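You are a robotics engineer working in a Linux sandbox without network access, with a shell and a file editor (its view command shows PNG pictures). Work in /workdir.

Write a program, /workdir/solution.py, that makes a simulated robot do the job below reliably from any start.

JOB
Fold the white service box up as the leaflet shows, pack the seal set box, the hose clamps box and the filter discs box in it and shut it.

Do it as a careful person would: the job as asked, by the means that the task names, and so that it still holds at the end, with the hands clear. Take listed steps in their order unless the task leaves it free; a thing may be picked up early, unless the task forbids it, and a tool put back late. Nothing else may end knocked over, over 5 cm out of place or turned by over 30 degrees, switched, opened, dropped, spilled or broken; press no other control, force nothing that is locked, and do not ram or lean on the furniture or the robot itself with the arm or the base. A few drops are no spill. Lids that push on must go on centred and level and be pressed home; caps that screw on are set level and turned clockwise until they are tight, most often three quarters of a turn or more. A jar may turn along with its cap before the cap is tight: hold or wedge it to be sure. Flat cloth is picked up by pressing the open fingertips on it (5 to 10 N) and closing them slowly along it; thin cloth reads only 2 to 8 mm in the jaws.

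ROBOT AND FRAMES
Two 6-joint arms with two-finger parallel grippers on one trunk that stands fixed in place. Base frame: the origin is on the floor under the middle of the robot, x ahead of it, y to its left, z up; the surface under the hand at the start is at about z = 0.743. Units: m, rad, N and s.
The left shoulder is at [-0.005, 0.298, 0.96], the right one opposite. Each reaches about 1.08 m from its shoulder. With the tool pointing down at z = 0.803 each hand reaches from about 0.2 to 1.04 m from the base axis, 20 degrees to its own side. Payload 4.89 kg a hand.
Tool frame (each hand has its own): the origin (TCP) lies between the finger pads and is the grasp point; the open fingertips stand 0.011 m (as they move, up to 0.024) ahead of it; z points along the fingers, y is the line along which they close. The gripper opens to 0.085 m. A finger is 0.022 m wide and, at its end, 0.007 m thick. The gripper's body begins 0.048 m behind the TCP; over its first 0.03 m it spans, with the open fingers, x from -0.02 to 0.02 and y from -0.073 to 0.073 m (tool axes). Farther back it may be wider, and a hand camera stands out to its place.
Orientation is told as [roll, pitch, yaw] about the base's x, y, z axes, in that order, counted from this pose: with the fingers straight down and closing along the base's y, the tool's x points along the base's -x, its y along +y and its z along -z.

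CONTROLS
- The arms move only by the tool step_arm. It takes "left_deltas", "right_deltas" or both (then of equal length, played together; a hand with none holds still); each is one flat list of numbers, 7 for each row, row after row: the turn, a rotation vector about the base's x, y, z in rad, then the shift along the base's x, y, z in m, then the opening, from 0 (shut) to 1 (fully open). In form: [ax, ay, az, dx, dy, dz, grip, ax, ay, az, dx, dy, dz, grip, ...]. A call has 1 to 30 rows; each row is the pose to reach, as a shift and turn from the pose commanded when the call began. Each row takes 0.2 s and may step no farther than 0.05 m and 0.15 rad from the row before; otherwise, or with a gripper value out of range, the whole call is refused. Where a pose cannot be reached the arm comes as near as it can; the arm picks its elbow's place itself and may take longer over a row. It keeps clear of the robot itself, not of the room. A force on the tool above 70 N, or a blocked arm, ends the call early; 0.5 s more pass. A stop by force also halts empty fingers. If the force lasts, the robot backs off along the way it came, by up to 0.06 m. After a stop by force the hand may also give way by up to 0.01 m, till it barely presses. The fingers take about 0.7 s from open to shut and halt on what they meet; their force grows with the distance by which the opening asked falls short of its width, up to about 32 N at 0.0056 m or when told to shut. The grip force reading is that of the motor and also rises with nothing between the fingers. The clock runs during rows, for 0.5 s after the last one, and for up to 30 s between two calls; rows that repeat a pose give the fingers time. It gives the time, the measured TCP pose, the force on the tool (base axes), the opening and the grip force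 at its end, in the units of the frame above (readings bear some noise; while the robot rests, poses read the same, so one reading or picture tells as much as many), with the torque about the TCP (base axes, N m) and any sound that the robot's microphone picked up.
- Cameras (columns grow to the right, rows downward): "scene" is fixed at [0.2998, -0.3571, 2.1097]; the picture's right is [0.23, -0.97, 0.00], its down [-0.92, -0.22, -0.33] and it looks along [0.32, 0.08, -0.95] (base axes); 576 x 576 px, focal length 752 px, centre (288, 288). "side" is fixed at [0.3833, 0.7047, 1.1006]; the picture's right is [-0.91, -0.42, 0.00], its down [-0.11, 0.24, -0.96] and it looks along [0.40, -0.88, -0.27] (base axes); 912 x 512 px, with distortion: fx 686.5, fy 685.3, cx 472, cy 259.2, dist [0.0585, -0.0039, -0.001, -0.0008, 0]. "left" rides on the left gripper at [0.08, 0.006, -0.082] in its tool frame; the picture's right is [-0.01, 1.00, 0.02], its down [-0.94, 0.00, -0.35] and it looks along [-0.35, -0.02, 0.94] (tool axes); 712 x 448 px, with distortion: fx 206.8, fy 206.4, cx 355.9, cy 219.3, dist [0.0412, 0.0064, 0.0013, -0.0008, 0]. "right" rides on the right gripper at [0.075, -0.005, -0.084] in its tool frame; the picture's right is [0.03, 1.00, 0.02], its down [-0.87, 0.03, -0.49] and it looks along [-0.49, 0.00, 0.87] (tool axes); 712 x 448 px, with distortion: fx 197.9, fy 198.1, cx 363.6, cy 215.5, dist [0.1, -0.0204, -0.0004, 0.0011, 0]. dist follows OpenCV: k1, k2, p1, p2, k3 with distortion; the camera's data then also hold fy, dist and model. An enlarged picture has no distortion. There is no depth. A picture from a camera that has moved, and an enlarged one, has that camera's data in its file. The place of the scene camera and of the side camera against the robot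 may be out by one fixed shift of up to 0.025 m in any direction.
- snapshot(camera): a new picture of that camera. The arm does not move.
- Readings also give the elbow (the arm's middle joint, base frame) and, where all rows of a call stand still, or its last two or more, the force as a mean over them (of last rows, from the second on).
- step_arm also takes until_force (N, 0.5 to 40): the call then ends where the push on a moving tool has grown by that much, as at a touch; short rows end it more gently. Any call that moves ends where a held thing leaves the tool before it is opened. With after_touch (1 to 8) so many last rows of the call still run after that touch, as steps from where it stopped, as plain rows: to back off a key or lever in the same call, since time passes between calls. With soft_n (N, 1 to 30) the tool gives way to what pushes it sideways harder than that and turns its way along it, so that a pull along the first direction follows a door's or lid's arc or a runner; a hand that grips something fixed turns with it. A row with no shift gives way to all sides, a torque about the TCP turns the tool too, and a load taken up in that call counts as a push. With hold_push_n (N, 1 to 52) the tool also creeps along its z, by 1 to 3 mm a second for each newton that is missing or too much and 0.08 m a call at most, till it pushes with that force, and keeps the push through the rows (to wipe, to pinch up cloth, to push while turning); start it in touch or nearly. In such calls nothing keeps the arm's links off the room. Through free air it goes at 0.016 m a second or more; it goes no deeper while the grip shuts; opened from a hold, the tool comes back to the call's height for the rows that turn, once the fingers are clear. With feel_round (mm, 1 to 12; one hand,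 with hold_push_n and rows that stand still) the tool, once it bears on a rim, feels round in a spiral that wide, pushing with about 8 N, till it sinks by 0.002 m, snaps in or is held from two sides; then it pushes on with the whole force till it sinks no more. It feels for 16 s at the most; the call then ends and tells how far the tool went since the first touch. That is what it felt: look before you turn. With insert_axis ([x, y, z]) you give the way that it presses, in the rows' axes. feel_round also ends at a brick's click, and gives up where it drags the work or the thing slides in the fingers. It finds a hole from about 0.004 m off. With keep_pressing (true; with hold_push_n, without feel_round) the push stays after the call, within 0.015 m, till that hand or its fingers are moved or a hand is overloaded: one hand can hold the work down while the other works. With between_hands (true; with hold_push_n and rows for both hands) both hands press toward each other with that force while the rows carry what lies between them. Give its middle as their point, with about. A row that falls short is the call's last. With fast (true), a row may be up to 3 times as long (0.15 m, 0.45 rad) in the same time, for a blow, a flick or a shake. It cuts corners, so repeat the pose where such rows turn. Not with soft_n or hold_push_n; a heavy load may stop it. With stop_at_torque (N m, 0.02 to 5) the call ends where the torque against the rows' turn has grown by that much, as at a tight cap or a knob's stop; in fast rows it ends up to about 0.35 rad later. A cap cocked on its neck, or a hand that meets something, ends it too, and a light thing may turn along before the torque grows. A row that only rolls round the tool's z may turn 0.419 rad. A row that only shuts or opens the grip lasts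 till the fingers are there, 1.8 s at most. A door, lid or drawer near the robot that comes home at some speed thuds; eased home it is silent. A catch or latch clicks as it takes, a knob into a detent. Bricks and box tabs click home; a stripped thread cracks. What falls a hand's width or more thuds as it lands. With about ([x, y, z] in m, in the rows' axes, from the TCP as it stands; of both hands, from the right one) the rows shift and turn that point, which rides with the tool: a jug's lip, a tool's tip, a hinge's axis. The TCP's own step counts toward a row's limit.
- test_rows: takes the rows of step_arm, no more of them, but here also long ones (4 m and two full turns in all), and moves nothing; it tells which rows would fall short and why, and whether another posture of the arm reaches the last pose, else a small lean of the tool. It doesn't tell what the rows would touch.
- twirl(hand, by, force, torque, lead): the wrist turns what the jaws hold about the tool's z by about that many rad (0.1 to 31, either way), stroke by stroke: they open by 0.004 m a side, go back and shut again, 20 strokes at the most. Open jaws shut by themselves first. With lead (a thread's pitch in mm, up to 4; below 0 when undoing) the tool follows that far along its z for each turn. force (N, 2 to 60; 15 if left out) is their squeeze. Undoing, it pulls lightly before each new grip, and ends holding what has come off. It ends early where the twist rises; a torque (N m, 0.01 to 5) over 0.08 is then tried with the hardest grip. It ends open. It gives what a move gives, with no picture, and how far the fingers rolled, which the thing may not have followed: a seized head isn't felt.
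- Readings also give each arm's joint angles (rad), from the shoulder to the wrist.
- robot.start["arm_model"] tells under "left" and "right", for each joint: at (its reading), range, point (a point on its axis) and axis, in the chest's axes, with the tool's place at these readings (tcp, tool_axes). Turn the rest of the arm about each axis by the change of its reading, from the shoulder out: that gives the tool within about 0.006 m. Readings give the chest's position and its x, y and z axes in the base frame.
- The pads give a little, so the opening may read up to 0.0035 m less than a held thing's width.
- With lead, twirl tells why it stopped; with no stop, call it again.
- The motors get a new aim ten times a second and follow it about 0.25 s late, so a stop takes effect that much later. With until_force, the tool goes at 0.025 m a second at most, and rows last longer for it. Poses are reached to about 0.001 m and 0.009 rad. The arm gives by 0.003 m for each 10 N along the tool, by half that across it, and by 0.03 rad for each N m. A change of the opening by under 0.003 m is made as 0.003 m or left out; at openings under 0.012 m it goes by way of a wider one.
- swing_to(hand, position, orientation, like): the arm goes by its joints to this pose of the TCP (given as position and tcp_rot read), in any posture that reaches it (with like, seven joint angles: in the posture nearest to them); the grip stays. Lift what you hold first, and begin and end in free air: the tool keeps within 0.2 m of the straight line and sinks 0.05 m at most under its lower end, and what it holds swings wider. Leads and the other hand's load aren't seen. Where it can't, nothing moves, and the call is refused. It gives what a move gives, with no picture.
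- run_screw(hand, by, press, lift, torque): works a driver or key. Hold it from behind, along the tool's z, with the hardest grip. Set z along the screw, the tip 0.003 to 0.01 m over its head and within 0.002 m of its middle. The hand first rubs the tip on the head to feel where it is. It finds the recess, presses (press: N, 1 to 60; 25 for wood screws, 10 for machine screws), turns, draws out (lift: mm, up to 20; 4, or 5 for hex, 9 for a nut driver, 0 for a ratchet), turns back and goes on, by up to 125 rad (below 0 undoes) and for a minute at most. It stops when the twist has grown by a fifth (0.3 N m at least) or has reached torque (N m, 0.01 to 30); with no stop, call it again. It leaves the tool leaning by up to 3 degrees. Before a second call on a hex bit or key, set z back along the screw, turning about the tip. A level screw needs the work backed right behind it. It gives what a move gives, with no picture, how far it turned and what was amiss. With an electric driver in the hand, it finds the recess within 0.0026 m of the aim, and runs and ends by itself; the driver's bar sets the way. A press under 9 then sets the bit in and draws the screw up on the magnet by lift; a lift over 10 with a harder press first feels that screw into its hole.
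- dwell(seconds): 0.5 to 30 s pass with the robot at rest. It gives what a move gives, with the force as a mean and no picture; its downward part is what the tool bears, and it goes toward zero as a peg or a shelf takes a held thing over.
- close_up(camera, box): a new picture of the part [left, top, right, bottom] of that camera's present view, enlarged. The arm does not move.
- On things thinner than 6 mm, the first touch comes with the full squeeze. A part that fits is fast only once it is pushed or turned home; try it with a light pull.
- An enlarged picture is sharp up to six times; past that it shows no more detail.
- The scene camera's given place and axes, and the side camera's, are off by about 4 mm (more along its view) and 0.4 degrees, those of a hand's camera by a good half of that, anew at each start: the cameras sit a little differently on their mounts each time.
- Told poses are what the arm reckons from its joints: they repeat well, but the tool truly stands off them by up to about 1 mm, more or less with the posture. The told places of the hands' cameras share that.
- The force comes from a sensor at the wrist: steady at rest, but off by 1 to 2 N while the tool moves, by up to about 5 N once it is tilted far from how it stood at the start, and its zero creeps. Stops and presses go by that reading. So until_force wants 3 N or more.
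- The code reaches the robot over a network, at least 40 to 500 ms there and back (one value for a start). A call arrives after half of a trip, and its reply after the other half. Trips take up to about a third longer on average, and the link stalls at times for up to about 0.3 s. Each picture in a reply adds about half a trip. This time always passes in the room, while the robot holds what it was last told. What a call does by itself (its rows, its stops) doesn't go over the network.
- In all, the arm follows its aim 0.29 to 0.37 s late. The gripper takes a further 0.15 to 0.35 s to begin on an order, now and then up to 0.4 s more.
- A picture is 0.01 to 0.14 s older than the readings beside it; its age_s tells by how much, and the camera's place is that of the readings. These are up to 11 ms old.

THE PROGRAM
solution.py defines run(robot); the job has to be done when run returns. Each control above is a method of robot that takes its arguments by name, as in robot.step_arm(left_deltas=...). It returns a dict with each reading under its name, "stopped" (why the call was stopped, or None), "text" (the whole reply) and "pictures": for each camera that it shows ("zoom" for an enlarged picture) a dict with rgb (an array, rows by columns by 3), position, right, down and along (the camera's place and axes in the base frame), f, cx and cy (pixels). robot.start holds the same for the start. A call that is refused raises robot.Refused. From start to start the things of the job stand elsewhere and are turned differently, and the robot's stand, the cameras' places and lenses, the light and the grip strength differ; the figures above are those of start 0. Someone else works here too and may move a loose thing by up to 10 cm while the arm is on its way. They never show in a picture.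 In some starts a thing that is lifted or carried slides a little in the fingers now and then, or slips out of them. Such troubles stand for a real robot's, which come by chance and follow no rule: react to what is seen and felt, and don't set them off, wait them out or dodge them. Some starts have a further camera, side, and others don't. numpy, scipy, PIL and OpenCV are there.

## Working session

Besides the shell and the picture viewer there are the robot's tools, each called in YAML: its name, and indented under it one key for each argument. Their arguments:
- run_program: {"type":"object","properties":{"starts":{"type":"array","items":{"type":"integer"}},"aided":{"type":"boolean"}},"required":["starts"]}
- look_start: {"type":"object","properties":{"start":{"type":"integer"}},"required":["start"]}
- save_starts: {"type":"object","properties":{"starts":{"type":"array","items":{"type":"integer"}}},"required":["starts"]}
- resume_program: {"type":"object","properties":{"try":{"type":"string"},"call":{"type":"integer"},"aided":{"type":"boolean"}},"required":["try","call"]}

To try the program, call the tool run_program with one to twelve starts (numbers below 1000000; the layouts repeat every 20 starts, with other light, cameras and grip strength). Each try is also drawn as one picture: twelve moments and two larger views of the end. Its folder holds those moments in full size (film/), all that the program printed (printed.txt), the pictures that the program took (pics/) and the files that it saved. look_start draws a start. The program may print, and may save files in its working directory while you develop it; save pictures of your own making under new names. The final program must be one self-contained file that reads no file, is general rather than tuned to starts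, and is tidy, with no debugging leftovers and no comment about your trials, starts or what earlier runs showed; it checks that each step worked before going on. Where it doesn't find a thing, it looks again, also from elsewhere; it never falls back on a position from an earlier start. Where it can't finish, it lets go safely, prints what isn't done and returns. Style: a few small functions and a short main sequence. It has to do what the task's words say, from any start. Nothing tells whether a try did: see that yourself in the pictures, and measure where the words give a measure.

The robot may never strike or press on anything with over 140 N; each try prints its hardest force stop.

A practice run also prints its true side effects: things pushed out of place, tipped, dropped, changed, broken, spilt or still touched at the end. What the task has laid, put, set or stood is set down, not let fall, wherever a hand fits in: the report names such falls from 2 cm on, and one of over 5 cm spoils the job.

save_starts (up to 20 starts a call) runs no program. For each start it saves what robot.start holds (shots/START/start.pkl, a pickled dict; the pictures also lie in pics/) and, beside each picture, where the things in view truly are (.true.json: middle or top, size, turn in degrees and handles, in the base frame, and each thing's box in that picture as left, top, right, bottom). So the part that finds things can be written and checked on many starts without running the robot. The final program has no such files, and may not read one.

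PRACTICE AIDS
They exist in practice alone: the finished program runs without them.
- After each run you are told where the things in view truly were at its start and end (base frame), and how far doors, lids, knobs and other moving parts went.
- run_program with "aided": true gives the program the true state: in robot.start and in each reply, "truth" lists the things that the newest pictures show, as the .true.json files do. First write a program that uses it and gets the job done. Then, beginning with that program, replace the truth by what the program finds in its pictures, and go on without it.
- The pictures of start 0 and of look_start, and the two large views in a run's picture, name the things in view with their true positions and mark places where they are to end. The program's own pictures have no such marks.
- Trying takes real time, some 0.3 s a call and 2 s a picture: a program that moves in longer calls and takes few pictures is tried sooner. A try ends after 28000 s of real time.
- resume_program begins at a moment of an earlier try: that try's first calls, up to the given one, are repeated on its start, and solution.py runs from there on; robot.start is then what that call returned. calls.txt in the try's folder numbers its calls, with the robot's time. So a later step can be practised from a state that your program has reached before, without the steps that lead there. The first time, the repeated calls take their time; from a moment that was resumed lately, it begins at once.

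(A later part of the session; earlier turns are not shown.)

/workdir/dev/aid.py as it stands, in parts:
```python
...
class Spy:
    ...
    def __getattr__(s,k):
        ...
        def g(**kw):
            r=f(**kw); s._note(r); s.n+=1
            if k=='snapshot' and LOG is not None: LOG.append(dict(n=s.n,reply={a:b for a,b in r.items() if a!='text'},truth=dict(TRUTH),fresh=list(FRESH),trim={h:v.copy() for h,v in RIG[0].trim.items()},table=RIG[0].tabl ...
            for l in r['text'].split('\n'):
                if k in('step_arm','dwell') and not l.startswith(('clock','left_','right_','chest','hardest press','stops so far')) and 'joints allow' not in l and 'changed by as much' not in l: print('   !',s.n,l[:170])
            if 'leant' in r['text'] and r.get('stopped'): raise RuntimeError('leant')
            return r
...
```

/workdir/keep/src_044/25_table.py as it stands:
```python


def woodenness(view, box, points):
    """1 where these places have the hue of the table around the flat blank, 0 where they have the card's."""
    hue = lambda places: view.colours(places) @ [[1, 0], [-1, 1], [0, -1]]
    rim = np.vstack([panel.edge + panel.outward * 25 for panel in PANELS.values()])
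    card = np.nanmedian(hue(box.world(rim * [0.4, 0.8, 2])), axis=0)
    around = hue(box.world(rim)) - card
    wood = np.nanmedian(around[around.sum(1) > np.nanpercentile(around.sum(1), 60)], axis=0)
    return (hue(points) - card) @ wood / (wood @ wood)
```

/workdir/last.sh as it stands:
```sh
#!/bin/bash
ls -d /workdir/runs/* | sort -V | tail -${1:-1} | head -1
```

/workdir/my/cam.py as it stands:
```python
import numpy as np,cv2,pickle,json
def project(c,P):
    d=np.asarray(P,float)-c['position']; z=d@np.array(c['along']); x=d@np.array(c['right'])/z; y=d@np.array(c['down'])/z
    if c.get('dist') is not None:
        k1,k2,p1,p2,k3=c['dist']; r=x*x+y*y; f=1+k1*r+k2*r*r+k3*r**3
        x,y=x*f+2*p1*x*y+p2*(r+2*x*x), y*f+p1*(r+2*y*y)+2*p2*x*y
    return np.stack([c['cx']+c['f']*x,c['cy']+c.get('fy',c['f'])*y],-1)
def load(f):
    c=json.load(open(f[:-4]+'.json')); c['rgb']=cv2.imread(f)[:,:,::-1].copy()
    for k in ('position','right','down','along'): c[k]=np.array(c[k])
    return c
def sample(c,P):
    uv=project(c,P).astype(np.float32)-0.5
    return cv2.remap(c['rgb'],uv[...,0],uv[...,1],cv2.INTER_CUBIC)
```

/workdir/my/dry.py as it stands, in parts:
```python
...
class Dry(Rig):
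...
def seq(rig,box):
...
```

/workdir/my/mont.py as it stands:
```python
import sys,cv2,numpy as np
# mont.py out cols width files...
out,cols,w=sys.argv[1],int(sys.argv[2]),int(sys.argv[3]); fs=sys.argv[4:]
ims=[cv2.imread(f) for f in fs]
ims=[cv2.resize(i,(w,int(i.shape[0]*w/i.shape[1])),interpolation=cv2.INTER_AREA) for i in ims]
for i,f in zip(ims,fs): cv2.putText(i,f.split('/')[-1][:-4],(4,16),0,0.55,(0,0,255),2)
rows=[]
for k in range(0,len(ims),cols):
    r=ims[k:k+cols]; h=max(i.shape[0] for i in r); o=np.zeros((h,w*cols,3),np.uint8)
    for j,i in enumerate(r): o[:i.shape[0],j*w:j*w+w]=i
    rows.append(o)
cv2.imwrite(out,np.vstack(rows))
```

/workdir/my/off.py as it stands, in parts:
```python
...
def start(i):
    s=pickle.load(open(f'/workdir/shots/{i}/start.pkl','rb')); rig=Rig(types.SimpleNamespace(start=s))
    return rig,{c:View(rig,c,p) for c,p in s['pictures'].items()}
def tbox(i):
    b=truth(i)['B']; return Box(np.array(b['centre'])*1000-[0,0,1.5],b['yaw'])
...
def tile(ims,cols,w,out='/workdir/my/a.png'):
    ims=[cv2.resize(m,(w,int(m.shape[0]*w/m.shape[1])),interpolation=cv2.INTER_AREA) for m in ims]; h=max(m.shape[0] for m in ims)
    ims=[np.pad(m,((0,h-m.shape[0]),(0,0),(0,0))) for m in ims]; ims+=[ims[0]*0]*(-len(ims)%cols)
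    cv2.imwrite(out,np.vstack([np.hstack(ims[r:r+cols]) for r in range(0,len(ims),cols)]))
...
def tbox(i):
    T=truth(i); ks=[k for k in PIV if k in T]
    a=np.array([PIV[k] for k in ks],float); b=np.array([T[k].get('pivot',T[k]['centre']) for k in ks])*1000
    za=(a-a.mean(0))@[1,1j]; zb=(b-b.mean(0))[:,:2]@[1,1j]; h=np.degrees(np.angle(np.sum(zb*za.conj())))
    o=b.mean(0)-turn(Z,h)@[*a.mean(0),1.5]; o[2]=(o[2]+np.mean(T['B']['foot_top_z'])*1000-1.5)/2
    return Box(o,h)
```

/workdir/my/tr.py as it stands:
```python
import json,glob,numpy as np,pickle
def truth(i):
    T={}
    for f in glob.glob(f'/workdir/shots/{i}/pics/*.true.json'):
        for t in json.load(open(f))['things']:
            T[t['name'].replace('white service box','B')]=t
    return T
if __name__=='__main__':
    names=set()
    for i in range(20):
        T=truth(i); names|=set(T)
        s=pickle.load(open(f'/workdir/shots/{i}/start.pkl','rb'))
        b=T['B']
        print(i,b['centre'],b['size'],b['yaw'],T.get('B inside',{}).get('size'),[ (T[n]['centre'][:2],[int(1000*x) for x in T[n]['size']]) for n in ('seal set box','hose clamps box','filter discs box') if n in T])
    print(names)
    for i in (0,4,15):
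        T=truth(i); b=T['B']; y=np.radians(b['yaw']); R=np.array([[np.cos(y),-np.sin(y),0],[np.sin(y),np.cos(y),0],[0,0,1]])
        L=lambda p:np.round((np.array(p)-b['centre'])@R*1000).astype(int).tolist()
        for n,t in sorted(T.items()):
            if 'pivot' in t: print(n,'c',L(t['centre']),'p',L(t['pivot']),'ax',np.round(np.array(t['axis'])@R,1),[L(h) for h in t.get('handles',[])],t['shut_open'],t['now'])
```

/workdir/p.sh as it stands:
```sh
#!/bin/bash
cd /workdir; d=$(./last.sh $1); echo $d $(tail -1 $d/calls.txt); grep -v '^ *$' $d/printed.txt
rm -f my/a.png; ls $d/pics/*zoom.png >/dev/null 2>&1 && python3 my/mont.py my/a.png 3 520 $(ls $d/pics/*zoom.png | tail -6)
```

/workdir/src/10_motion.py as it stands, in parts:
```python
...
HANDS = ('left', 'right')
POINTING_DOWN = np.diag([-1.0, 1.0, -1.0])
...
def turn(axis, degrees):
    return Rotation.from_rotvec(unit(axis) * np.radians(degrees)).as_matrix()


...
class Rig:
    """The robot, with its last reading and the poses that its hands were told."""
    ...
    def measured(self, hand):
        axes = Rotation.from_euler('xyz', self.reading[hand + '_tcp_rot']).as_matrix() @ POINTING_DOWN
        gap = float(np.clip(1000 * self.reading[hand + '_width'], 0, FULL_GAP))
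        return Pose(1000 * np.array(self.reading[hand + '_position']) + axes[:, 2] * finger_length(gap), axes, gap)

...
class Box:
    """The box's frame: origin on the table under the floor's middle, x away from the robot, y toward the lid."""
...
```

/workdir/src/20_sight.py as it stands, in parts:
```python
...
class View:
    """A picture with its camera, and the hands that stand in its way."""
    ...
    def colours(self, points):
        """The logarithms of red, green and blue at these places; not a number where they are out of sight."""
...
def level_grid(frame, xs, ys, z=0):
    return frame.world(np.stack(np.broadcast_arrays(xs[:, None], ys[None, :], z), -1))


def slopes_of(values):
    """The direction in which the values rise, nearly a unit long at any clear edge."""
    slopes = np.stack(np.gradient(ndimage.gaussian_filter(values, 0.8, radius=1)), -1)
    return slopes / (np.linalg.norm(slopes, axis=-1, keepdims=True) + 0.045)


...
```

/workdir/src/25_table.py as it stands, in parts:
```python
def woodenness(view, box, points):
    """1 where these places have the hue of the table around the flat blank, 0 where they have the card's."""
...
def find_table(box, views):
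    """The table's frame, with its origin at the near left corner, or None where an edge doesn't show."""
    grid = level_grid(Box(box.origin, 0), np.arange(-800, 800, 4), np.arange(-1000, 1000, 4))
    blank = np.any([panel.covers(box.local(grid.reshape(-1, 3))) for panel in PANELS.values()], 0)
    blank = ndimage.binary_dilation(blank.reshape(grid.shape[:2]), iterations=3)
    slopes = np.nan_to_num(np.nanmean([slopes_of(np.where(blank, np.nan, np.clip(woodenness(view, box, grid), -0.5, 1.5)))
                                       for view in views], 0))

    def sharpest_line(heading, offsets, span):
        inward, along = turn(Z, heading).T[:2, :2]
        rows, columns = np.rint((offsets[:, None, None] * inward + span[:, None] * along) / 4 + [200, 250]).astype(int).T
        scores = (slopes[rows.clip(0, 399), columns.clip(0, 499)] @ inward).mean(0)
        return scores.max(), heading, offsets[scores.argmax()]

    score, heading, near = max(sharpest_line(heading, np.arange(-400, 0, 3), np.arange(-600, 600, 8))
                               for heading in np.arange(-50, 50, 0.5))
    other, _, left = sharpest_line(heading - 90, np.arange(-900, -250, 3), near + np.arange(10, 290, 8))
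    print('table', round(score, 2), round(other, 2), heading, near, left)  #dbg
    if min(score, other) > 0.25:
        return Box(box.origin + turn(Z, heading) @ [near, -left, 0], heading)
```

run_program:
  starts: [1,7,15,16]
  aided: true

```text
start 1: the program ran to its end; ended at 90 s after 177 calls; force stops 0; side effects: none; picture: runs/045_start1/film.png
truly, at the start (base frame, m): white service box middle [0.452, -0.092, 0.741], turned -25.0 degrees; seal set box middle [0.629, -0.43, 0.748], turned -105.0 degrees; white service box inside top [0.453, -0.091, 0.742], turned -25.0 degrees; hose clamps box middle [0.481, -0.509, 0.748], turned -125.0 degrees; filter discs box middle [0.547, -0.635, 0.749], turned 88.0 degrees; white service box right back ear middle [0.608, -0.052, 0.741], turned to 0.0 degrees (shut 90.0, open 0.0); white service box right side middle [0.564, -0.145, 0.741], turned to -0.0 degrees (shut 90.0, open 0.0); white service box back wall middle [0.498, 0.007, 0.741], turned to -0.0 degrees (shut 90.0, open 0.0); white service box right lid wing middle [0.645, 0.056, 0.741], turned to 0.0 degrees (shut 90.0, open 0.0); white service box lid middle [0.543, 0.101, 0.741], turned to -0.0 degrees (shut 90.0, open 0.0); white service box right front ear middle [0.52, -0.238, 0.741], turned to -0.0 degrees (shut 90.0, open 0.0); white service box inner wall middle [0.375, -0.256, 0.741], turned to -0.0 degrees (shut 90.0, open 0.0); white service box front wall middle [0.405, -0.191, 0.741], turned to -0.0 degrees (shut 90.0, open 0.0); white service box left back ear middle [0.384, 0.053, 0.741], turned to 0.0 degrees (shut 90.0, open 0.0); white service box left side middle [0.34, -0.039, 0.741], turned to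 -0.0 degrees (shut 90.0, open 0.0); white service box wall top middle [0.39, -0.224, 0.741], turned to -0.0 degrees (shut 90.0, open 0.0)
truly, at the end (base frame, m): white service box middle [0.452, -0.092, 0.741], turned -25.0 degrees; seal set box middle [0.629, -0.43, 0.748], turned -105.0 degrees; white service box inside top [0.453, -0.091, 0.742], turned -25.0 degrees; hose clamps box middle [0.481, -0.509, 0.748], turned -125.0 degrees; filter discs box middle [0.547, -0.635, 0.749], turned 88.0 degrees; white service box back wall middle [0.498, 0.007, 0.741], turned to -0.0 degrees (shut 90.0, open 0.0); white service box right back ear middle [0.608, -0.052, 0.741], turned to 0.0 degrees (shut 90.0, open 0.0); white service box left back ear middle [0.384, 0.053, 0.741], turned to 0.0 degrees (shut 90.0, open 0.0); white service box right side middle [0.564, -0.145, 0.741], turned to -0.0 degrees (shut 90.0, open 0.0); white service box left side middle [0.34, -0.039, 0.741], turned to -0.0 degrees (shut 90.0, open 0.0); white service box lid middle [0.543, 0.101, 0.741], turned to -0.0 degrees (shut 90.0, open 0.0); white service box front wall middle [0.405, -0.191, 0.741], turned to -0.0 degrees (shut 90.0, open 0.0); white service box right lid wing middle [0.645, 0.056, 0.741], turned to 0.0 degrees (shut 90.0, open 0.0); white service box left lid wing middle [0.443, 0.151, 0.741], turned to 0.0 degrees (shut 90.0, open 0.0); white service box right front ear middle [0.52, -0.238, 0.741], turned to -0.0 degrees (shut 90.0, open 0.0); white service box wall top middle [0.39, -0.224, 0.741], turned to -0.0 degrees (shut 90.0, open 0.0)
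truly, parts that move: white service box right back ear turns from 90 (shut) to 0 (open) degrees: 0 at the start, 0 to 0 on the way, 0 at the end; white service box right side turns from 90 (shut) to 0 (open) degrees: -0 at the start, -0 to -0 on the way, -0 at the end; white service box back wall turns from 90 (shut) to 0 (open) degrees: -0 at the start, -0 to -0 on the way, -0 at the end; white service box right lid wing turns from 90 (shut) to 0 (open) degrees: 0 at the start, 0 to 0 on the way, 0 at the end; white service box lid turns from 90 (shut) to 0 (open) degrees: -0 at the start, -0 to -0 on the way, -0 at the end; white service box right front ear turns from 90 (shut) to 0 (open) degrees: -0 at the start, -0 to -0 on the way, -0 at the end; white service box inner wall turns from 90 (shut) to 0 (open) degrees: -0 at the start, -0 to -0 on the way, -0 at the end; white service box front wall turns from 90 (shut) to 0 (open) degrees: -0 at the start, -0 to -0 on the way, -0 at the end

start 7: the program ran to its end; ended at 40 s after 17 calls; force stops 0; side effects: none; picture: runs/045_start7/film.png
truly, at the start (base frame, m): white service box middle [0.696, -0.045, 0.741], turned 52.0 degrees; seal set box middle [0.823, -0.39, 0.749], turned -166.0 degrees; white service box inside top [0.694, -0.044, 0.743], turned 52.0 degrees; hose clamps box middle [0.966, -0.161, 0.749], turned 172.0 degrees; filter discs box middle [0.743, -0.281, 0.749], turned -25.0 degrees; white service box lid middle [0.528, 0.087, 0.741], turned to -0.0 degrees (shut 90.0, open 0.0); white service box back wall middle [0.61, 0.023, 0.741], turned to -0.0 degrees (shut 90.0, open 0.0); white service box right lid wing middle [0.595, 0.177, 0.741], turned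 to 0.0 degrees (shut 90.0, open 0.0); white service box lid flap middle [0.451, 0.149, 0.741], turned to -0.0 degrees (shut 90.0, open 0.0); white service box left lid wing middle [0.457, 0.002, 0.741], turned to 0.0 degrees (shut 90.0, open 0.0); white service box right back ear middle [0.692, 0.116, 0.741], turned to 0.0 degrees (shut 90.0, open 0.0); white service box left back ear middle [0.538, -0.079, 0.741], turned to 0.0 degrees (shut 90.0, open 0.0); white service box right side middle [0.773, 0.052, 0.741], turned to -0.0 degrees (shut 90.0, open 0.0); white service box left side middle [0.619, -0.143, 0.741], turned to -0.0 degrees (shut 90.0, open 0.0); white service box left front ear middle [0.699, -0.206, 0.741], turned to -0.0 degrees (shut 90.0, open 0.0); white service box front wall middle [0.782, -0.113, 0.741], turned to -0.0 degrees (shut 90.0, open 0.0)
truly, at the end (base frame, m): white service box middle [0.696, -0.045, 0.741], turned 52.0 degrees; seal set box middle [0.823, -0.39, 0.749], turned -166.0 degrees; white service box inside top [0.694, -0.044, 0.743], turned 52.0 degrees; hose clamps box middle [0.966, -0.161, 0.749], turned 172.0 degrees; filter discs box middle [0.743, -0.281, 0.749], turned -25.0 degrees; white service box back wall middle [0.61, 0.023, 0.741], turned to -0.0 degrees (shut 90.0, open 0.0); white service box right back ear middle [0.692, 0.116, 0.741], turned to 0.0 degrees (shut 90.0, open 0.0); white service box left back ear middle [0.538, -0.079, 0.741], turned to 0.0 degrees (shut 90.0, open 0.0); white service box right side middle [0.773, 0.052, 0.741], turned to -0.0 degrees (shut 90.0, open 0.0); white service box left side middle [0.619, -0.143, 0.741], turned to -0.0 degrees (shut 90.0, open 0.0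); white service box lid middle [0.528, 0.087, 0.741], turned to -0.0 degrees (shut 90.0, open 0.0); white service box front wall middle [0.782, -0.113, 0.741], turned to -0.0 degrees (shut 90.0, open 0.0); white service box right lid wing middle [0.595, 0.177, 0.741], turned to 0.0 degrees (shut 90.0, open 0.0); white service box left lid wing middle [0.457, 0.002, 0.741], turned to 0.0 degrees (shut 90.0, open 0.0); white service box right front ear middle [0.853, -0.012, 0.741], turned to -0.0 degrees (shut 90.0, open 0.0); white service box wall top middle [0.81, -0.135, 0.741], turned to -0.0 degrees (shut 90.0, open 0.0)
truly, parts that move: white service box lid turns from 90 (shut) to 0 (open) degrees: -0 at the start, -0 to -0 on the way, -0 at the end; white service box back wall turns from 90 (shut) to 0 (open) degrees: -0 at the start, -0 to -0 on the way, -0 at the end; white service box right lid wing turns from 90 (shut) to 0 (open) degrees: 0 at the start, 0 to 0 on the way, 0 at the end; white service box lid flap turns from 90 (shut) to 0 (open) degrees: -0 at the start, -0 to -0 on the way, -0 at the end; white service box left lid wing turns from 90 (shut) to 0 (open) degrees: 0 at the start, 0 to 0 on the way, 0 at the end; white service box right back ear turns from 90 (shut) to 0 (open) degrees: 0 at the start, 0 to 0 on the way, 0 at the end; white service box left back ear turns from 90 (shut) to 0 (open) degrees: 0 at the start, 0 to 0 on the way, 0 at the end; white service box right side turns from 90 (shut) to 0 (open) degrees: -0 at the start, -0 to -0 on the way, -0 at the end

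start 15: the program ran to its end; ended at 41 s after 17 calls; force stops 0; side effects: none; picture: runs/045_start15/film.png
truly, at the start (base frame, m): white service box middle [0.576, 0.096, 0.733], turned 158.0 degrees; seal set box middle [0.482, -0.33, 0.74], turned -141.0 degrees; white service box inside top [0.576, 0.095, 0.734], turned 158.0 degrees; hose clamps box middle [0.524, -0.446, 0.74], turned 78.0 degrees; filter discs box middle [0.652, -0.414, 0.74], turned 48.0 degrees; white service box back wall middle [0.535, -0.005, 0.733], turned to -0.0 degrees (shut 90.0, open 0.0); white service box right side middle [0.461, 0.143, 0.733], turned to -0.0 degrees (shut 90.0, open 0.0); white service box left side middle [0.691, 0.049, 0.733], turned to -0.0 degrees (shut 90.0, open 0.0); white service box right back ear middle [0.423, 0.048, 0.733], turned to 0.0 degrees (shut 90.0, open 0.0); white service box left back ear middle [0.652, -0.046, 0.733], turned to 0.0 degrees (shut 90.0, open 0.0); white service box front wall middle [0.618, 0.197, 0.733], turned to -0.0 degrees (shut 90.0, open 0.0); white service box lid middle [0.496, -0.101, 0.733], turned to 0.0 degrees (shut 90.0, open 0.0); white service box wall top middle [0.631, 0.231, 0.733], turned to -0.0 degrees (shut 90.0, open 0.0); white service box right front ear middle [0.501, 0.238, 0.733], turned to -0.0 degrees (shut 90.0, open 0.0); white service box left front ear middle [0.73, 0.144, 0.733], turned to -0.0 degrees (shut 90.0, open 0.0); white service box right lid wing middle [0.391, -0.062, 0.733], turned to 0.0 degrees (shut 90.0, open 0.0)
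truly, at the end (base frame, m): white service box middle [0.576, 0.096, 0.733], turned 158.0 degrees; seal set box middle [0.482, -0.33, 0.74], turned -141.0 degrees; white service box inside top [0.576, 0.095, 0.734], turned 158.0 degrees; hose clamps box middle [0.524, -0.446, 0.74], turned 78.0 degrees; filter discs box middle [0.652, -0.414, 0.74], turned 48.0 degrees; white service box back wall middle [0.535, -0.005, 0.733], turned to -0.0 degrees (shut 90.0, open 0.0); white service box left back ear middle [0.652, -0.046, 0.733], turned to 0.0 degrees (shut 90.0, open 0.0); white service box right back ear middle [0.423, 0.048, 0.733], turned to 0.0 degrees (shut 90.0, open 0.0); white service box left side middle [0.691, 0.049, 0.733], turned to -0.0 degrees (shut 90.0, open 0.0); white service box right side middle [0.461, 0.143, 0.733], turned to -0.0 degrees (shut 90.0, open 0.0); white service box lid middle [0.496, -0.101, 0.733], turned to 0.0 degrees (shut 90.0, open 0.0); white service box front wall middle [0.618, 0.197, 0.733], turned to -0.0 degrees (shut 90.0, open 0.0); white service box left lid wing middle [0.598, -0.147, 0.733], turned to 0.0 degrees (shut 90.0, open 0.0); white service box wall top middle [0.631, 0.231, 0.733], turned to -0.0 degrees (shut 90.0, open 0.0); white service box right lid wing middle [0.391, -0.062, 0.733], turned to 0.0 degrees (shut 90.0, open 0.0); white service box left front ear middle [0.73, 0.144, 0.733], turned to -0.0 degrees (shut 90.0, open 0.0)
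truly, parts that move: white service box back wall turns from 90 (shut) to 0 (open) degrees: -0 at the start, -0 to -0 on the way, -0 at the end; white service box right side turns from 90 (shut) to 0 (open) degrees: -0 at the start, -0 to -0 on the way, -0 at the end; white service box left side turns from 90 (shut) to 0 (open) degrees: -0 at the start, -0 to -0 on the way, -0 at the end; white service box right back ear turns from 90 (shut) to 0 (open) degrees: 0 at the start, 0 to 0 on the way, 0 at the end; white service box left back ear turns from 90 (shut) to 0 (open) degrees: 0 at the start, 0 to 0 on the way, 0 at the end; white service box front wall turns from 90 (shut) to 0 (open) degrees: -0 at the start, -0 to -0 on the way, -0 at the end; white service box lid turns from 90 (shut) to 0 (open) degrees: 0 at the start, 0 to 0 on the way, 0 at the end; white service box wall top turns from 90 (shut) to 0 (open) degrees: -0 at the start, -0 to -0 on the way, -0 at the end

start 16: the program ran to its end; ended at 136 s after 53 calls; force stops 0; side effects: none; picture: runs/045_start16/film.png
truly, at the start (base frame, m): white service box middle [0.553, 0.049, 0.75], turned 5.0 degrees; seal set box middle [0.832, -0.101, 0.756], turned 94.0 degrees; white service box inside top [0.553, 0.051, 0.751], turned 5.0 degrees; hose clamps box middle [0.688, -0.185, 0.757], turned 161.0 degrees; filter discs box middle [0.582, -0.233, 0.757], turned 113.0 degrees; white service box back wall middle [0.543, 0.158, 0.75], turned to -0.0 degrees (shut 90.0, open 0.0); white service box right back ear middle [0.667, 0.163, 0.75], turned to 0.0 degrees (shut 90.0, open 0.0); white service box left back ear middle [0.42, 0.14, 0.75], turned to 0.0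 degrees (shut 90.0, open 0.0); white service box lid middle [0.533, 0.262, 0.75], turned to -0.0 degrees (shut 90.0, open 0.0); white service box right side middle [0.676, 0.061, 0.75], turned to -0.0 degrees (shut 90.0, open 0.0); white service box left side middle [0.429, 0.038, 0.75], turned to -0.0 degrees (shut 90.0, open 0.0); white service box inner wall middle [0.569, -0.13, 0.75], turned to -0.0 degrees (shut 90.0, open 0.0); white service box right lid wing middle [0.644, 0.275, 0.75], turned to 0.0 degrees (shut 90.0, open 0.0); white service box left lid wing middle [0.422, 0.255, 0.75], turned to 0.0 degrees (shut 90.0, open 0.0); white service box front wall middle [0.563, -0.059, 0.75], turned to -0.0 degrees (shut 90.0, open 0.0); white service box wall top middle [0.566, -0.095, 0.75], turned to -0.0 degrees (shut 90.0, open 0.0)
truly, at the end (base frame, m): white service box middle [0.553, 0.049, 0.75], turned 5.0 degrees; seal set box middle [0.832, -0.101, 0.756], turned 94.0 degrees; white service box inside top [0.553, 0.051, 0.751], turned 5.0 degrees; hose clamps box middle [0.688, -0.185, 0.757], turned 161.0 degrees; filter discs box middle [0.582, -0.233, 0.757], turned 113.0 degrees; white service box back wall middle [0.543, 0.158, 0.75], turned to -0.0 degrees (shut 90.0, open 0.0); white service box left side middle [0.429, 0.038, 0.75], turned to -0.0 degrees (shut 90.0, open 0.0); white service box right side middle [0.676, 0.061, 0.75], turned to -0.0 degrees (shut 90.0, open 0.0); white service box front wall middle [0.563, -0.059, 0.75], turned to -0.0 degrees (shut 90.0, open 0.0); white service box left back ear middle [0.42, 0.14, 0.75], turned to 0.0 degrees (shut 90.0, open 0.0); white service box right back ear middle [0.667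, 0.163, 0.75], turned to 0.0 degrees (shut 90.0, open 0.0); white service box wall top middle [0.566, -0.095, 0.75], turned to -0.0 degrees (shut 90.0, open 0.0); white service box left front ear middle [0.439, -0.064, 0.75], turned to -0.0 degrees (shut 90.0, open 0.0); white service box right front ear middle [0.686, -0.042, 0.75], turned to -0.0 degrees (shut 90.0, open 0.0); white service box lid middle [0.533, 0.262, 0.75], turned to -0.0 degrees (shut 90.0, open 0.0); white service box inner wall middle [0.569, -0.13, 0.75], turned to -0.0 degrees (shut 90.0, open 0.0)
truly, parts that move: white service box back wall turns from 90 (shut) to 0 (open) degrees: -0 at the start, -0 to -0 on the way, -0 at the end; white service box right back ear turns from 90 (shut) to 0 (open) degrees: 0 at the start, 0 to 0 on the way, 0 at the end; white service box left back ear turns from 90 (shut) to 0 (open) degrees: 0 at the start, 0 to 0 on the way, 0 at the end; white service box lid turns from 90 (shut) to 0 (open) degrees: -0 at the start, -0 to -0 on the way, -0 at the end; white service box right side turns from 90 (shut) to 0 (open) degrees: -0 at the start, -0 to -0 on the way, -0 at the end; white service box left side turns from 90 (shut) to 0 (open) degrees: -0 at the start, -0 to -0 on the way, -0 at the end; white service box inner wall turns from 90 (shut) to 0 (open) degrees: -0 at the start, -0 to -0 on the way, -0 at the end; white service box right lid wing turns from 90 (shut) to 0 (open) degrees: 0 at the start, 0 to 0 on the way, 0 at the end
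```

```bash
cd /workdir && for k in 4 3 2 1; do ./p.sh $k | cut -c1-330; done
```

```text
/workdir/runs/045_start1 177 89.8 s test_rows
blank [0.65, 0.65, 0.65]
agreed 0.9028882377563834 [451.9 -92.5 741.2] -25.302185196063032 {'left': [-1.6, -0.22, -0.22, 0.01, -0.06, -0.04], 'right': [0.98, -0.54, -0.35, 0.05, 0.07, 0.05]}
table 0.43 0.85 -5.5 -181 -507
err [-0.2 -0.5  1.7] -0.11 table [320.3 429.5 741.2] -5.5
[0. 0. 1.] [-1. -0. -0.]
400 .....XXX
350 .....XXX
300 XX...XXX
250 XXX...XX
200 XXX.....
left hand would fall short: row  (row : the arm would meet the other arm; short by  m and  rad; another posture of the arm reaches the last pose)
left hand would fall short: row ,  (row : the arm would meet the other arm; short by  m and  rad; no clear posture reaches the last pose from here; it does with the tool turned by [, , ] rad about the base axes)
left hand would fall short: row  (row : the arm would meet the robot's body; short by  m and  rad; no clear posture reaches the last pose from here; it does with the tool turned by [, , ] rad about the base axes)
every row is in reach
left hand would fall short: row ,  (row : the arm would meet the other arm; short by  m and  rad; another posture of the arm reaches the last pose)
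left hand would fall short: row  (row : the arm would meet the robot's body; short by  m and  rad; another posture of the arm reaches the last pose)
[0.  0.4 0.9] [-1. -0. -0.]
400 .......X
350 .......X
300 XXX....X
250 XXXX...X
200 XXXXX...
left hand would fall short: row  (row : the arm would meet the other arm; short by  m and  rad; another posture of the arm reaches the last pose)
left hand would fall short: row ,  (row : the arm would meet the other arm; short by  m and  rad; no clear posture reaches the last pose from here; it does with the tool turned by [, , ] rad about the base axes)
left hand would fall short: row  (row : the arm would meet the robot's body; short by  m and  rad; no clear posture reaches the last pose from here; it does with the tool turned by [, , ] rad about the base axes)
every row is in reach
left hand would fall short: row ,  (row : the arm would meet the other arm; short by  m and  rad; another posture of the arm reaches the last pose)
left hand would fall short: row  (row : the arm would meet the robot's body; short by  m and  rad; another posture of the arm reaches the last pose)
[-0.3  0.   1. ] [-1. -0. -0.]
400 X....XXX
350 XX....XX
300 XXX...XX
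250 XXXX....
200 XXXX....
left hand would fall short: row ,  (row : the arm would meet the robot's body; short by  m and  rad; no clear posture reaches the last pose from here; it does with the tool turned by [, , ] rad about the base axes)
left hand would fall short: row  (row : the arm would meet the robot's body; short by  m and  rad; no clear posture reaches the last pose from here; it does with the tool turned by [, , ] rad about the base axes)
every row is in reach
left hand would fall short: row ,  (row : the arm would meet the other arm; short by  m and  rad; another posture of the arm reaches the last pose)
left hand would fall short: row  (row : the arm would meet the robot's body; short by  m and  rad; another posture of the arm reaches the last pose)
[0.  0.7 0.7] [0. 1. 0.]
400 ........
350 ........
300 ..XXX...
250 .XXXX...
200 XXXXXXXX
left hand would fall short: row  (row : the arm would meet the robot's body; short by  m and  rad; no clear posture reaches the last pose from here; it does with the tool turned by [, , ] rad about the base axes)
every row is in reach
left hand would fall short: row  (row : the arm would meet the robot's body; short by  m and  rad; no clear posture reaches the last pose from here)
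left hand would fall short: row  (row : the arm would meet the robot's body; short by  m and  rad; another posture of the arm reaches the last pose)
/workdir/runs/045_start7 17 39.6 s snapshot
blank [0.74, 0.74, 0.74]
agreed 0.8865164096480822 [695.7 -44.9 740.8] 51.62133387472937 {'left': [-1.71, 1.11, -0.67, 0.0, -0.08, -0.02], 'right': [-0.15, -0.25, 1.11, 0.02, -0.0, -0.04]}
table 0.29 0.89 36.0 -187 -615
err [0.  0.2 1.3] -0.07 table [183.  342.8 740.8] 36.0
/workdir/runs/045_start15 17 40.6 s snapshot
blank [0.67, 0.67, 0.67]
agreed 0.9000384467512496 [576.1  97.4 731.6] 157.91948917203447 {'left': [-2.08, -0.58, 1.04, 0.07, -0.16, -0.07], 'right': [-0.94, -0.43, -1.59, 0.03, -0.06, -0.01]}
table 0.51 0.53 0.0 -235 -480
err [-0.1  1.3  0.1] 0.17 table [341.1 577.4 731.6] 0.0
/workdir/runs/045_start16 53 135.3 s snapshot
blank [0.84, 0.83, 0.84]
agreed 0.882994732881866 [553.   49.2 750.8] 5.294004083404344 {'left': [0.14, 1.5, 1.06, -0.09, 0.07, -0.03], 'right': [-0.7, 0.34, -0.1, -0.02, -0.05, 0.02]}
table 0.27 0.23 -1.5 -376 -594
blank [0.96, 0.95]
agreed 0.899412915851272 [553.   49.2 750.8] 5.281007920955206 {'left': [-0.15, 1.77, 1.38, -0.09, 0.1, -0.02], 'right': [-0.63, 0.44, -0.28, -0.03, -0.07, 0.04]}
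table 0.23 0.84 14.0 -112 -633
blank [0.94, 0.93]
agreed 0.9063411078717201 [553.   49.1 750.7] 5.260280957711659 {'left': [-0.28, 1.96, 1.63, -0.06, 0.12, -0.03], 'right': [-0.77, 0.37, -0.47, -0.02, -0.07, 0.05]}
table 0.32 0.26 -1.0 -376 -606
err [-0.  -0.2  2.2] -0.02 table [187.6 661.6 750.7] -1.0
```

```bash
cd /workdir/my && cat >> off.py <<'E'
import warnings; warnings.simplefilter('ignore')
def load(run):
    d=glob.glob(f'/workdir/runs/{run}')[0]; out=[]
    for e in pickle.load(open(d+'/log.pkl','rb')):
        rig=Rig(types.SimpleNamespace(start=e['reply'])); rig.trim={h:v.copy() for h,v in e['trim'].items()}
        if e['table']: rig.table=Box(*e['table'])
        (c,p),=e['reply']['pictures'].items(); v=View(rig,c,p); v.e=e; v.rig=rig; out.append(v)
    return out
def rect(v,G): return np.ascontiguousarray(np.nan_to_num(np.exp(v.colours(G))-12).clip(0,255).astype(np.uint8)[::-1,::-1,::-1])
def gray(w): return cv2.cvtColor(np.nan_to_num(w*255,nan=0).clip(0,255).astype(np.uint8)[::-1,::-1],cv2.COLOR_GRAY2BGR)
E
python3 - <<'E'
from off import *
ims=[]
for run,b in (('045_start16',Box([553,49.2,749],5.3)),('045_start7',Box([695.7,-44.9,740],51.6))):
  V=load(run)
  G=level_grid(Box(b.origin,0),np.arange(-560,400,4),np.arange(-800,900,4))
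  for k in (0,2,5): ims+=[rect(V[k],G)]
  for k in (0,2,5): ims+=[gray((woodenness(V[k],b,G)+.5)/2)]
tile(ims,3,425)
E
```

```text
Traceback (most recent call last):
  File "<stdin>", line 4, in <module>
  File "/workdir/my/off.py", line 31, in load
    rig=Rig(types.SimpleNamespace(start=e['reply'])); rig.trim={h:v.copy() for h,v in e['trim'].items()}
  File "/workdir/src/10_motion.py", line 76, in __init__
    self.told = {hand: self.measured(hand) for hand in HANDS}
                       ~~~~~~~~~~~~~^^^^^^
  File "/workdir/src/10_motion.py", line 79, in measured
    axes = Rotation.from_euler('xyz', self.reading[hand + '_tcp_rot']).as_matrix() @ POINTING_DOWN
                                      ~~~~~~~~~~~~^^^^^^^^^^^^^^^^^^^
KeyError: 'left_tcp_rot'
```

View /workdir/my/a.png

```text
The path /workdir/my/a.png does not exist. Please provide a valid path.
```

```bash
cd /workdir && sed -i "s/reply={a:b for a,b in r.items() if a!='text'}/reply={a:b for a,b in {**RIG[0].reading,**r}.items() if a not in('text','truth','arm_model')}/" dev/aid.py && cd my && python3 - <<'E'
from off import *
for i in (1,7,15,16):
    f=f'/workdir/runs/045_start{i}/log.pkl'; L=pickle.load(open(f,'rb')); rig,V=start(i); s=rig.robot.start; now={k:s[k] for k in s if k.startswith(HANDS)}
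    for e in L:
        (c,p),=e['reply']['pictures'].items()
        if c in HANDS:
            A=np.column_stack([p[n] for n in('right','down','along')])@V[c].axes.T; m=rig.measured(c)
            now[c+'_position']=(np.array(p['position'])*1000+A@(m.tcp-V[c].position))/1000; now[c+'_tcp_rot']=Rotation.from_matrix(A@m.axes@POINTING_DOWN).as_euler('xyz')
        e['reply'].update(now)
    pickle.dump(L,open(f,'wb'))
ims=[]
for run,b in (('045_start16',Box([553,49.2,749],5.3)),('045_start7',Box([695.7,-44.9,740],51.6))):
  V=load(run)
  G=level_grid(Box(b.origin,0),np.arange(-560,400,4),np.arange(-800,900,4))
  for k in (0,1,5): ims+=[rect(V[k],G)]
  for k in (0,1,5): ims+=[gray((woodenness(V[k],b,G)+.5)/2)]
tile(ims,3,425)
E
```

```text
(no output)
```

View /workdir/my/a.png

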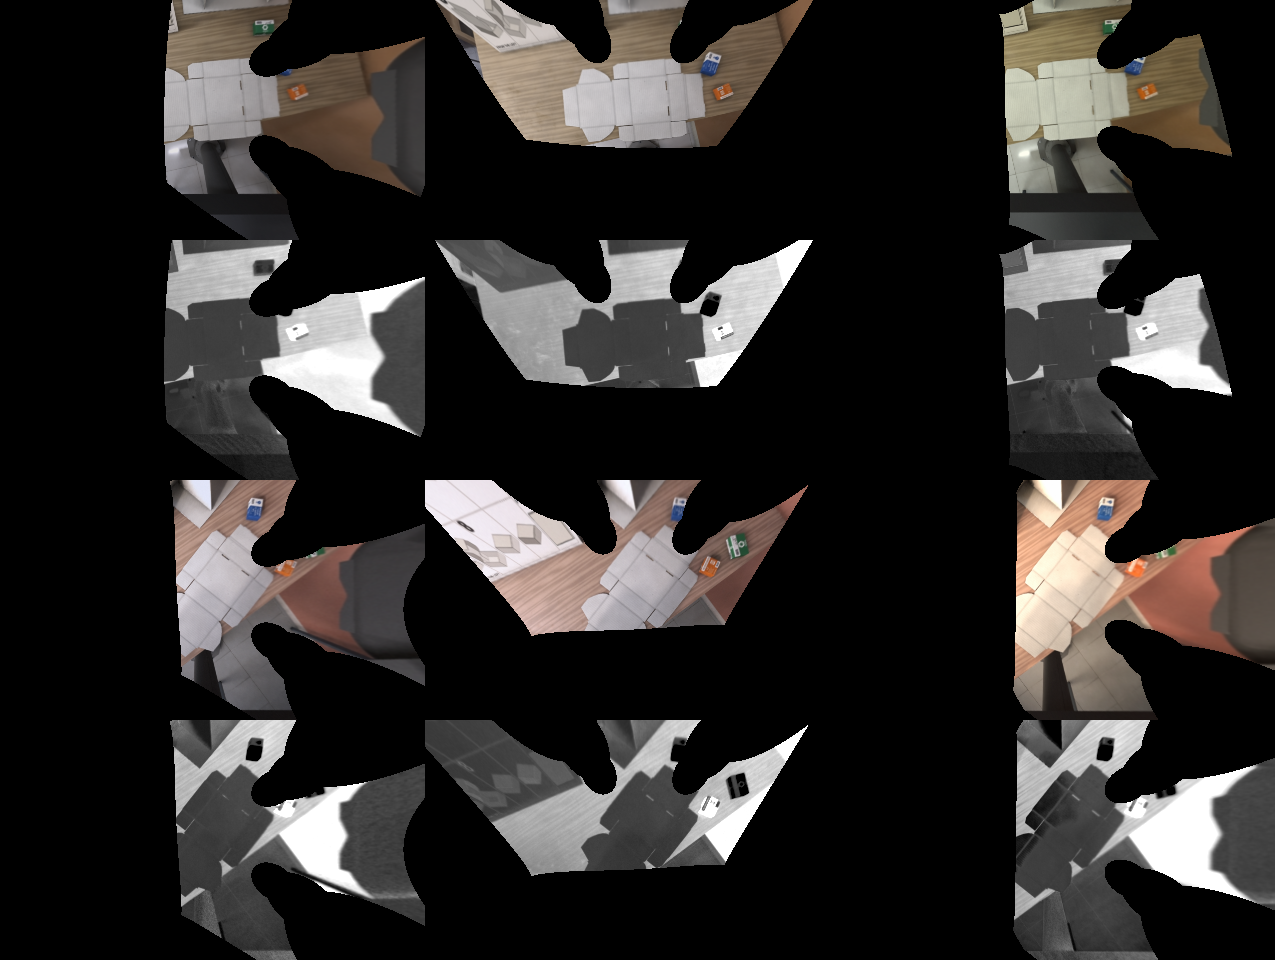

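```bash
cd /workdir && python3 - <<'E'
s=open('src/25_table.py').read()
i=s.index("    slopes = np.nan_to_num")
s=s[:i]+'''    woods = [np.where(blank, np.nan, np.clip(woodenness(view, box, grid), 0.15, 1.6)) for view in views]
    slopes = np.nan_to_num(np.nanmean([slopes_of(wood / 2) for wood in woods], 0))

    def lines(heading, offsets, span):
        """How much more wooden it gets across each of some parallel lines."""
        inward, along = turn(Z, heading).T[:2, :2]
        rows, columns = np.rint((offsets[:, None, None] * inward + span[:, None] * along) / 4 + [200, 250]).astype(int).T
        return (slopes[rows.clip(0, 399), columns.clip(0, 499)] @ inward).mean(0)

    def corner(heading):
        nears, lefts, span = np.arange(-370, 0, 3), np.arange(-850, -300, 3), np.arange(0, 520, 8)
        edge = lines(heading, nears, span) + 0.6 * np.abs(lines(heading, nears, -span))
        near = nears[edge.argmax()]
        end = lines(heading - 90, lefts, near + 10 + span * 0.6)
        return edge.max() * end.max(), heading, near, -lefts[end.argmax()]

    score, heading, near, left = max(map(corner, np.arange(-50, 50, 0.5)))
    print('table', round(score, 2), heading, near, left, 'other %.2f' % max(corner(h)[0] for h in np.arange(-50, 50, 0.5) if abs(h - heading) > 5))  #dbg
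    return Box(box.origin + turn(Z, heading) @ [near, left, 0], heading) if score > 0.1 else None
'''
open('src/25_table.py','w').write(s)
E
cd my && python3 - <<'E'
from off import *
for i in (1,7,15,16):
    V=load(f'045_start{i}')
    for k in range(0,len(V)-7,8):
        T=find_table(tbox(i),V[k:k+8]); print(i,T.origin)
        for j in (3,4): find_table(tbox(i),V[k:k+3]+[V[k+j]])
E
```

```text
table 0.51 -5.0 -178 508 other 0.12
1 [319.  429.6 739.2]
table 0.48 -5.0 -178 508 other 0.11
table 0.51 -5.5 -178 508 other 0.11
table 0.39 37.0 -178 613 other 0.08
7 [184.7 337.4 739.8]
table 0.12 37.0 -178 616 other 0.05
table 0.37 37.0 -178 613 other 0.08
table 0.28 -0.5 -235 478 other 0.06
15 [345.5 576.1 731.2]
table 0.27 0.0 -235 481 other 0.06
table 0.3 -0.5 -235 475 other 0.06
table 0.22 13.0 -121 631 other 0.07
16 [293.2 637.1 748.2]
table 0.31 13.0 -121 628 other 0.09
table 0.2 12.5 -121 631 other 0.07
table 0.26 13.0 -121 634 other 0.09
16 [292.5 640.  748.2]
table 0.04 12.0 -130 643 other 0.03
table 0.27 13.0 -121 634 other 0.09
table 0.25 13.0 -121 631 other 0.09
16 [293.2 637.1 748.2]
table 0.23 13.5 -124 631 other 0.10
table 0.23 13.5 -124 628 other 0.10
```

```bash
cd /workdir/my && python3 - <<'E'
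from dry import *
rig=Dry(0); seq(rig,Box([0,0,0],0))
import collections
D=collections.OrderedDict()
for t,h,p in rig.log: D.setdefault((t,h),[]).append(p.tcp-242*p.axes[:,2])
for k,v in D.items():
    v=np.array(v); print(k,*[v[f(v[:,a])].round().astype(int).tolist() for a in (0,1) for f in (np.argmin,np.argmax)])
ims=[]
for i in (1,7,15,16):
    V=load(f'045_start{i}')[:8]; b=tbox(i); T=find_table(b,V)
    G=level_grid(T,np.arange(0,640,4),np.arange(-1200,0,4))
    W=np.array([woodenness(v,b,G) for v in V]); ims+=[gray(np.nanmax(W,0)),gray(np.nanmedian(W,0))]
tile(ims,4,300)
E
```

```text
('fold_side1', 'left') [-32, 289, 406] [0, 459, 477] [-22, 179, 358] [0, 459, 477]
('fold_side1', 'right') [0, -289, 477] [177, -106, 254] [0, -289, 477] [173, -106, 390]
('fold_side-', 'left') [-22, 179, 260] [22, 179, 358] [-22, 179, 260] [-22, 179, 260]
('fold_side-', 'right') [-177, -106, 254] [132, -106, 322] [132, -106, 322] [132, -106, 322]
('look_atr[', 'right') [-132, -106, 322] [0, -155, 426] [0, -155, 426] [-132, -106, 322]
('fold_ear1-', 'right') [0, -155, 426] [203, -120, 397] [97, -166, 267] [67, -88, 430]
('fold_ear--', 'right') [-203, -120, 397] [84, -166, 300] [1, -174, 397] [-2, -89, 267]
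('stand_byl', 'left') [-10, 351, 434] [22, 179, 260] [0, 132, 282] [0, 459, 477]
('holdr0', 'right') [-84, -166, 300] [0, -112, 381] [-84, -166, 300] [0, -112, 381]
('fold_ear11', 'left') [0, 459, 477] [203, 120, 397] [11, 83, 267] [0, 459, 477]
('square_upl1', 'left') [71, 122, 403] [129, 111, 390] [92, 62, 406] [84, 166, 300]
('fold_ear-1', 'left') [-203, 120, 397] [116, 111, 327] [-11, 83, 267] [-96, 166, 267]
('square_upl-', 'left') [-129, 111, 390] [-84, 166, 300] [-129, 111, 390] [-84, 166, 300]
('look_atl[', 'left') [-116, 111, 327] [0, 155, 426] [-116, 111, 327] [0, 155, 426]
('stand_byr', 'right') [-10, -194, 426] [0, -112, 282] [0, -289, 477] [0, -112, 282]
('holdl0', 'left') [-5, 145, 406] [0, 132, 381] [0, 132, 381] [0, 155, 426]
('raise_front', 'right') [0, -289, 477] [14, -255, 441] [0, -289, 477] [0, -21, 329]
('roll_over', 'right') [0, -270, 392] [13, -244, 414] [0, -270, 392] [0, -69, 280]
('raise_back', 'left') [0, 459, 477] [14, 404, 441] [0, 142, 485] [0, 459, 297]
('lay_lid_down', 'right') [0, -4, 430] [29, -39, 454] [0, -74, 317] [0, 58, 239]
('fold_wing1', 'left') [0, 443, 390] [164, 342, 244] [160, 342, 381] [0, 443, 390]
('fold_wing-', 'left') [-164, 342, 244] [123, 342, 308] [123, 342, 308] [123, 342, 308]
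('fold_flap', 'left') [-123, 342, 308] [0, 358, 406] [0, 283, 310] [0, 362, 269]
('set_tray_down', 'right') [0, 103, 372] [0, 103, 372] [0, 19, 319] [0, 103, 372]
('swing_lid', 'right') [-10, -78, 405] [0, -124, 402] [0, -256, 263] [0, 78, 300]
('swing_lid', 'left') [0, 507, 418] [0, 237, 282] [0, 200, 304] [0, 507, 418]
('tuck_flap', 'right') [0, -178, 333] [0, -254, 376] [0, -311, 275] [0, -178, 335]
('tuck_flap', 'left') [0, 201, 295] [0, 201, 295] [0, 126, 321] [0, 201, 295]
('press_lid', 'right') [0, -182, 373] [0, -182, 373] [0, -182, 373] [0, -119, 392]
('press_lid', 'left') [0, 126, 329] [0, 126, 329] [0, 126, 329] [0, 126, 329]
```

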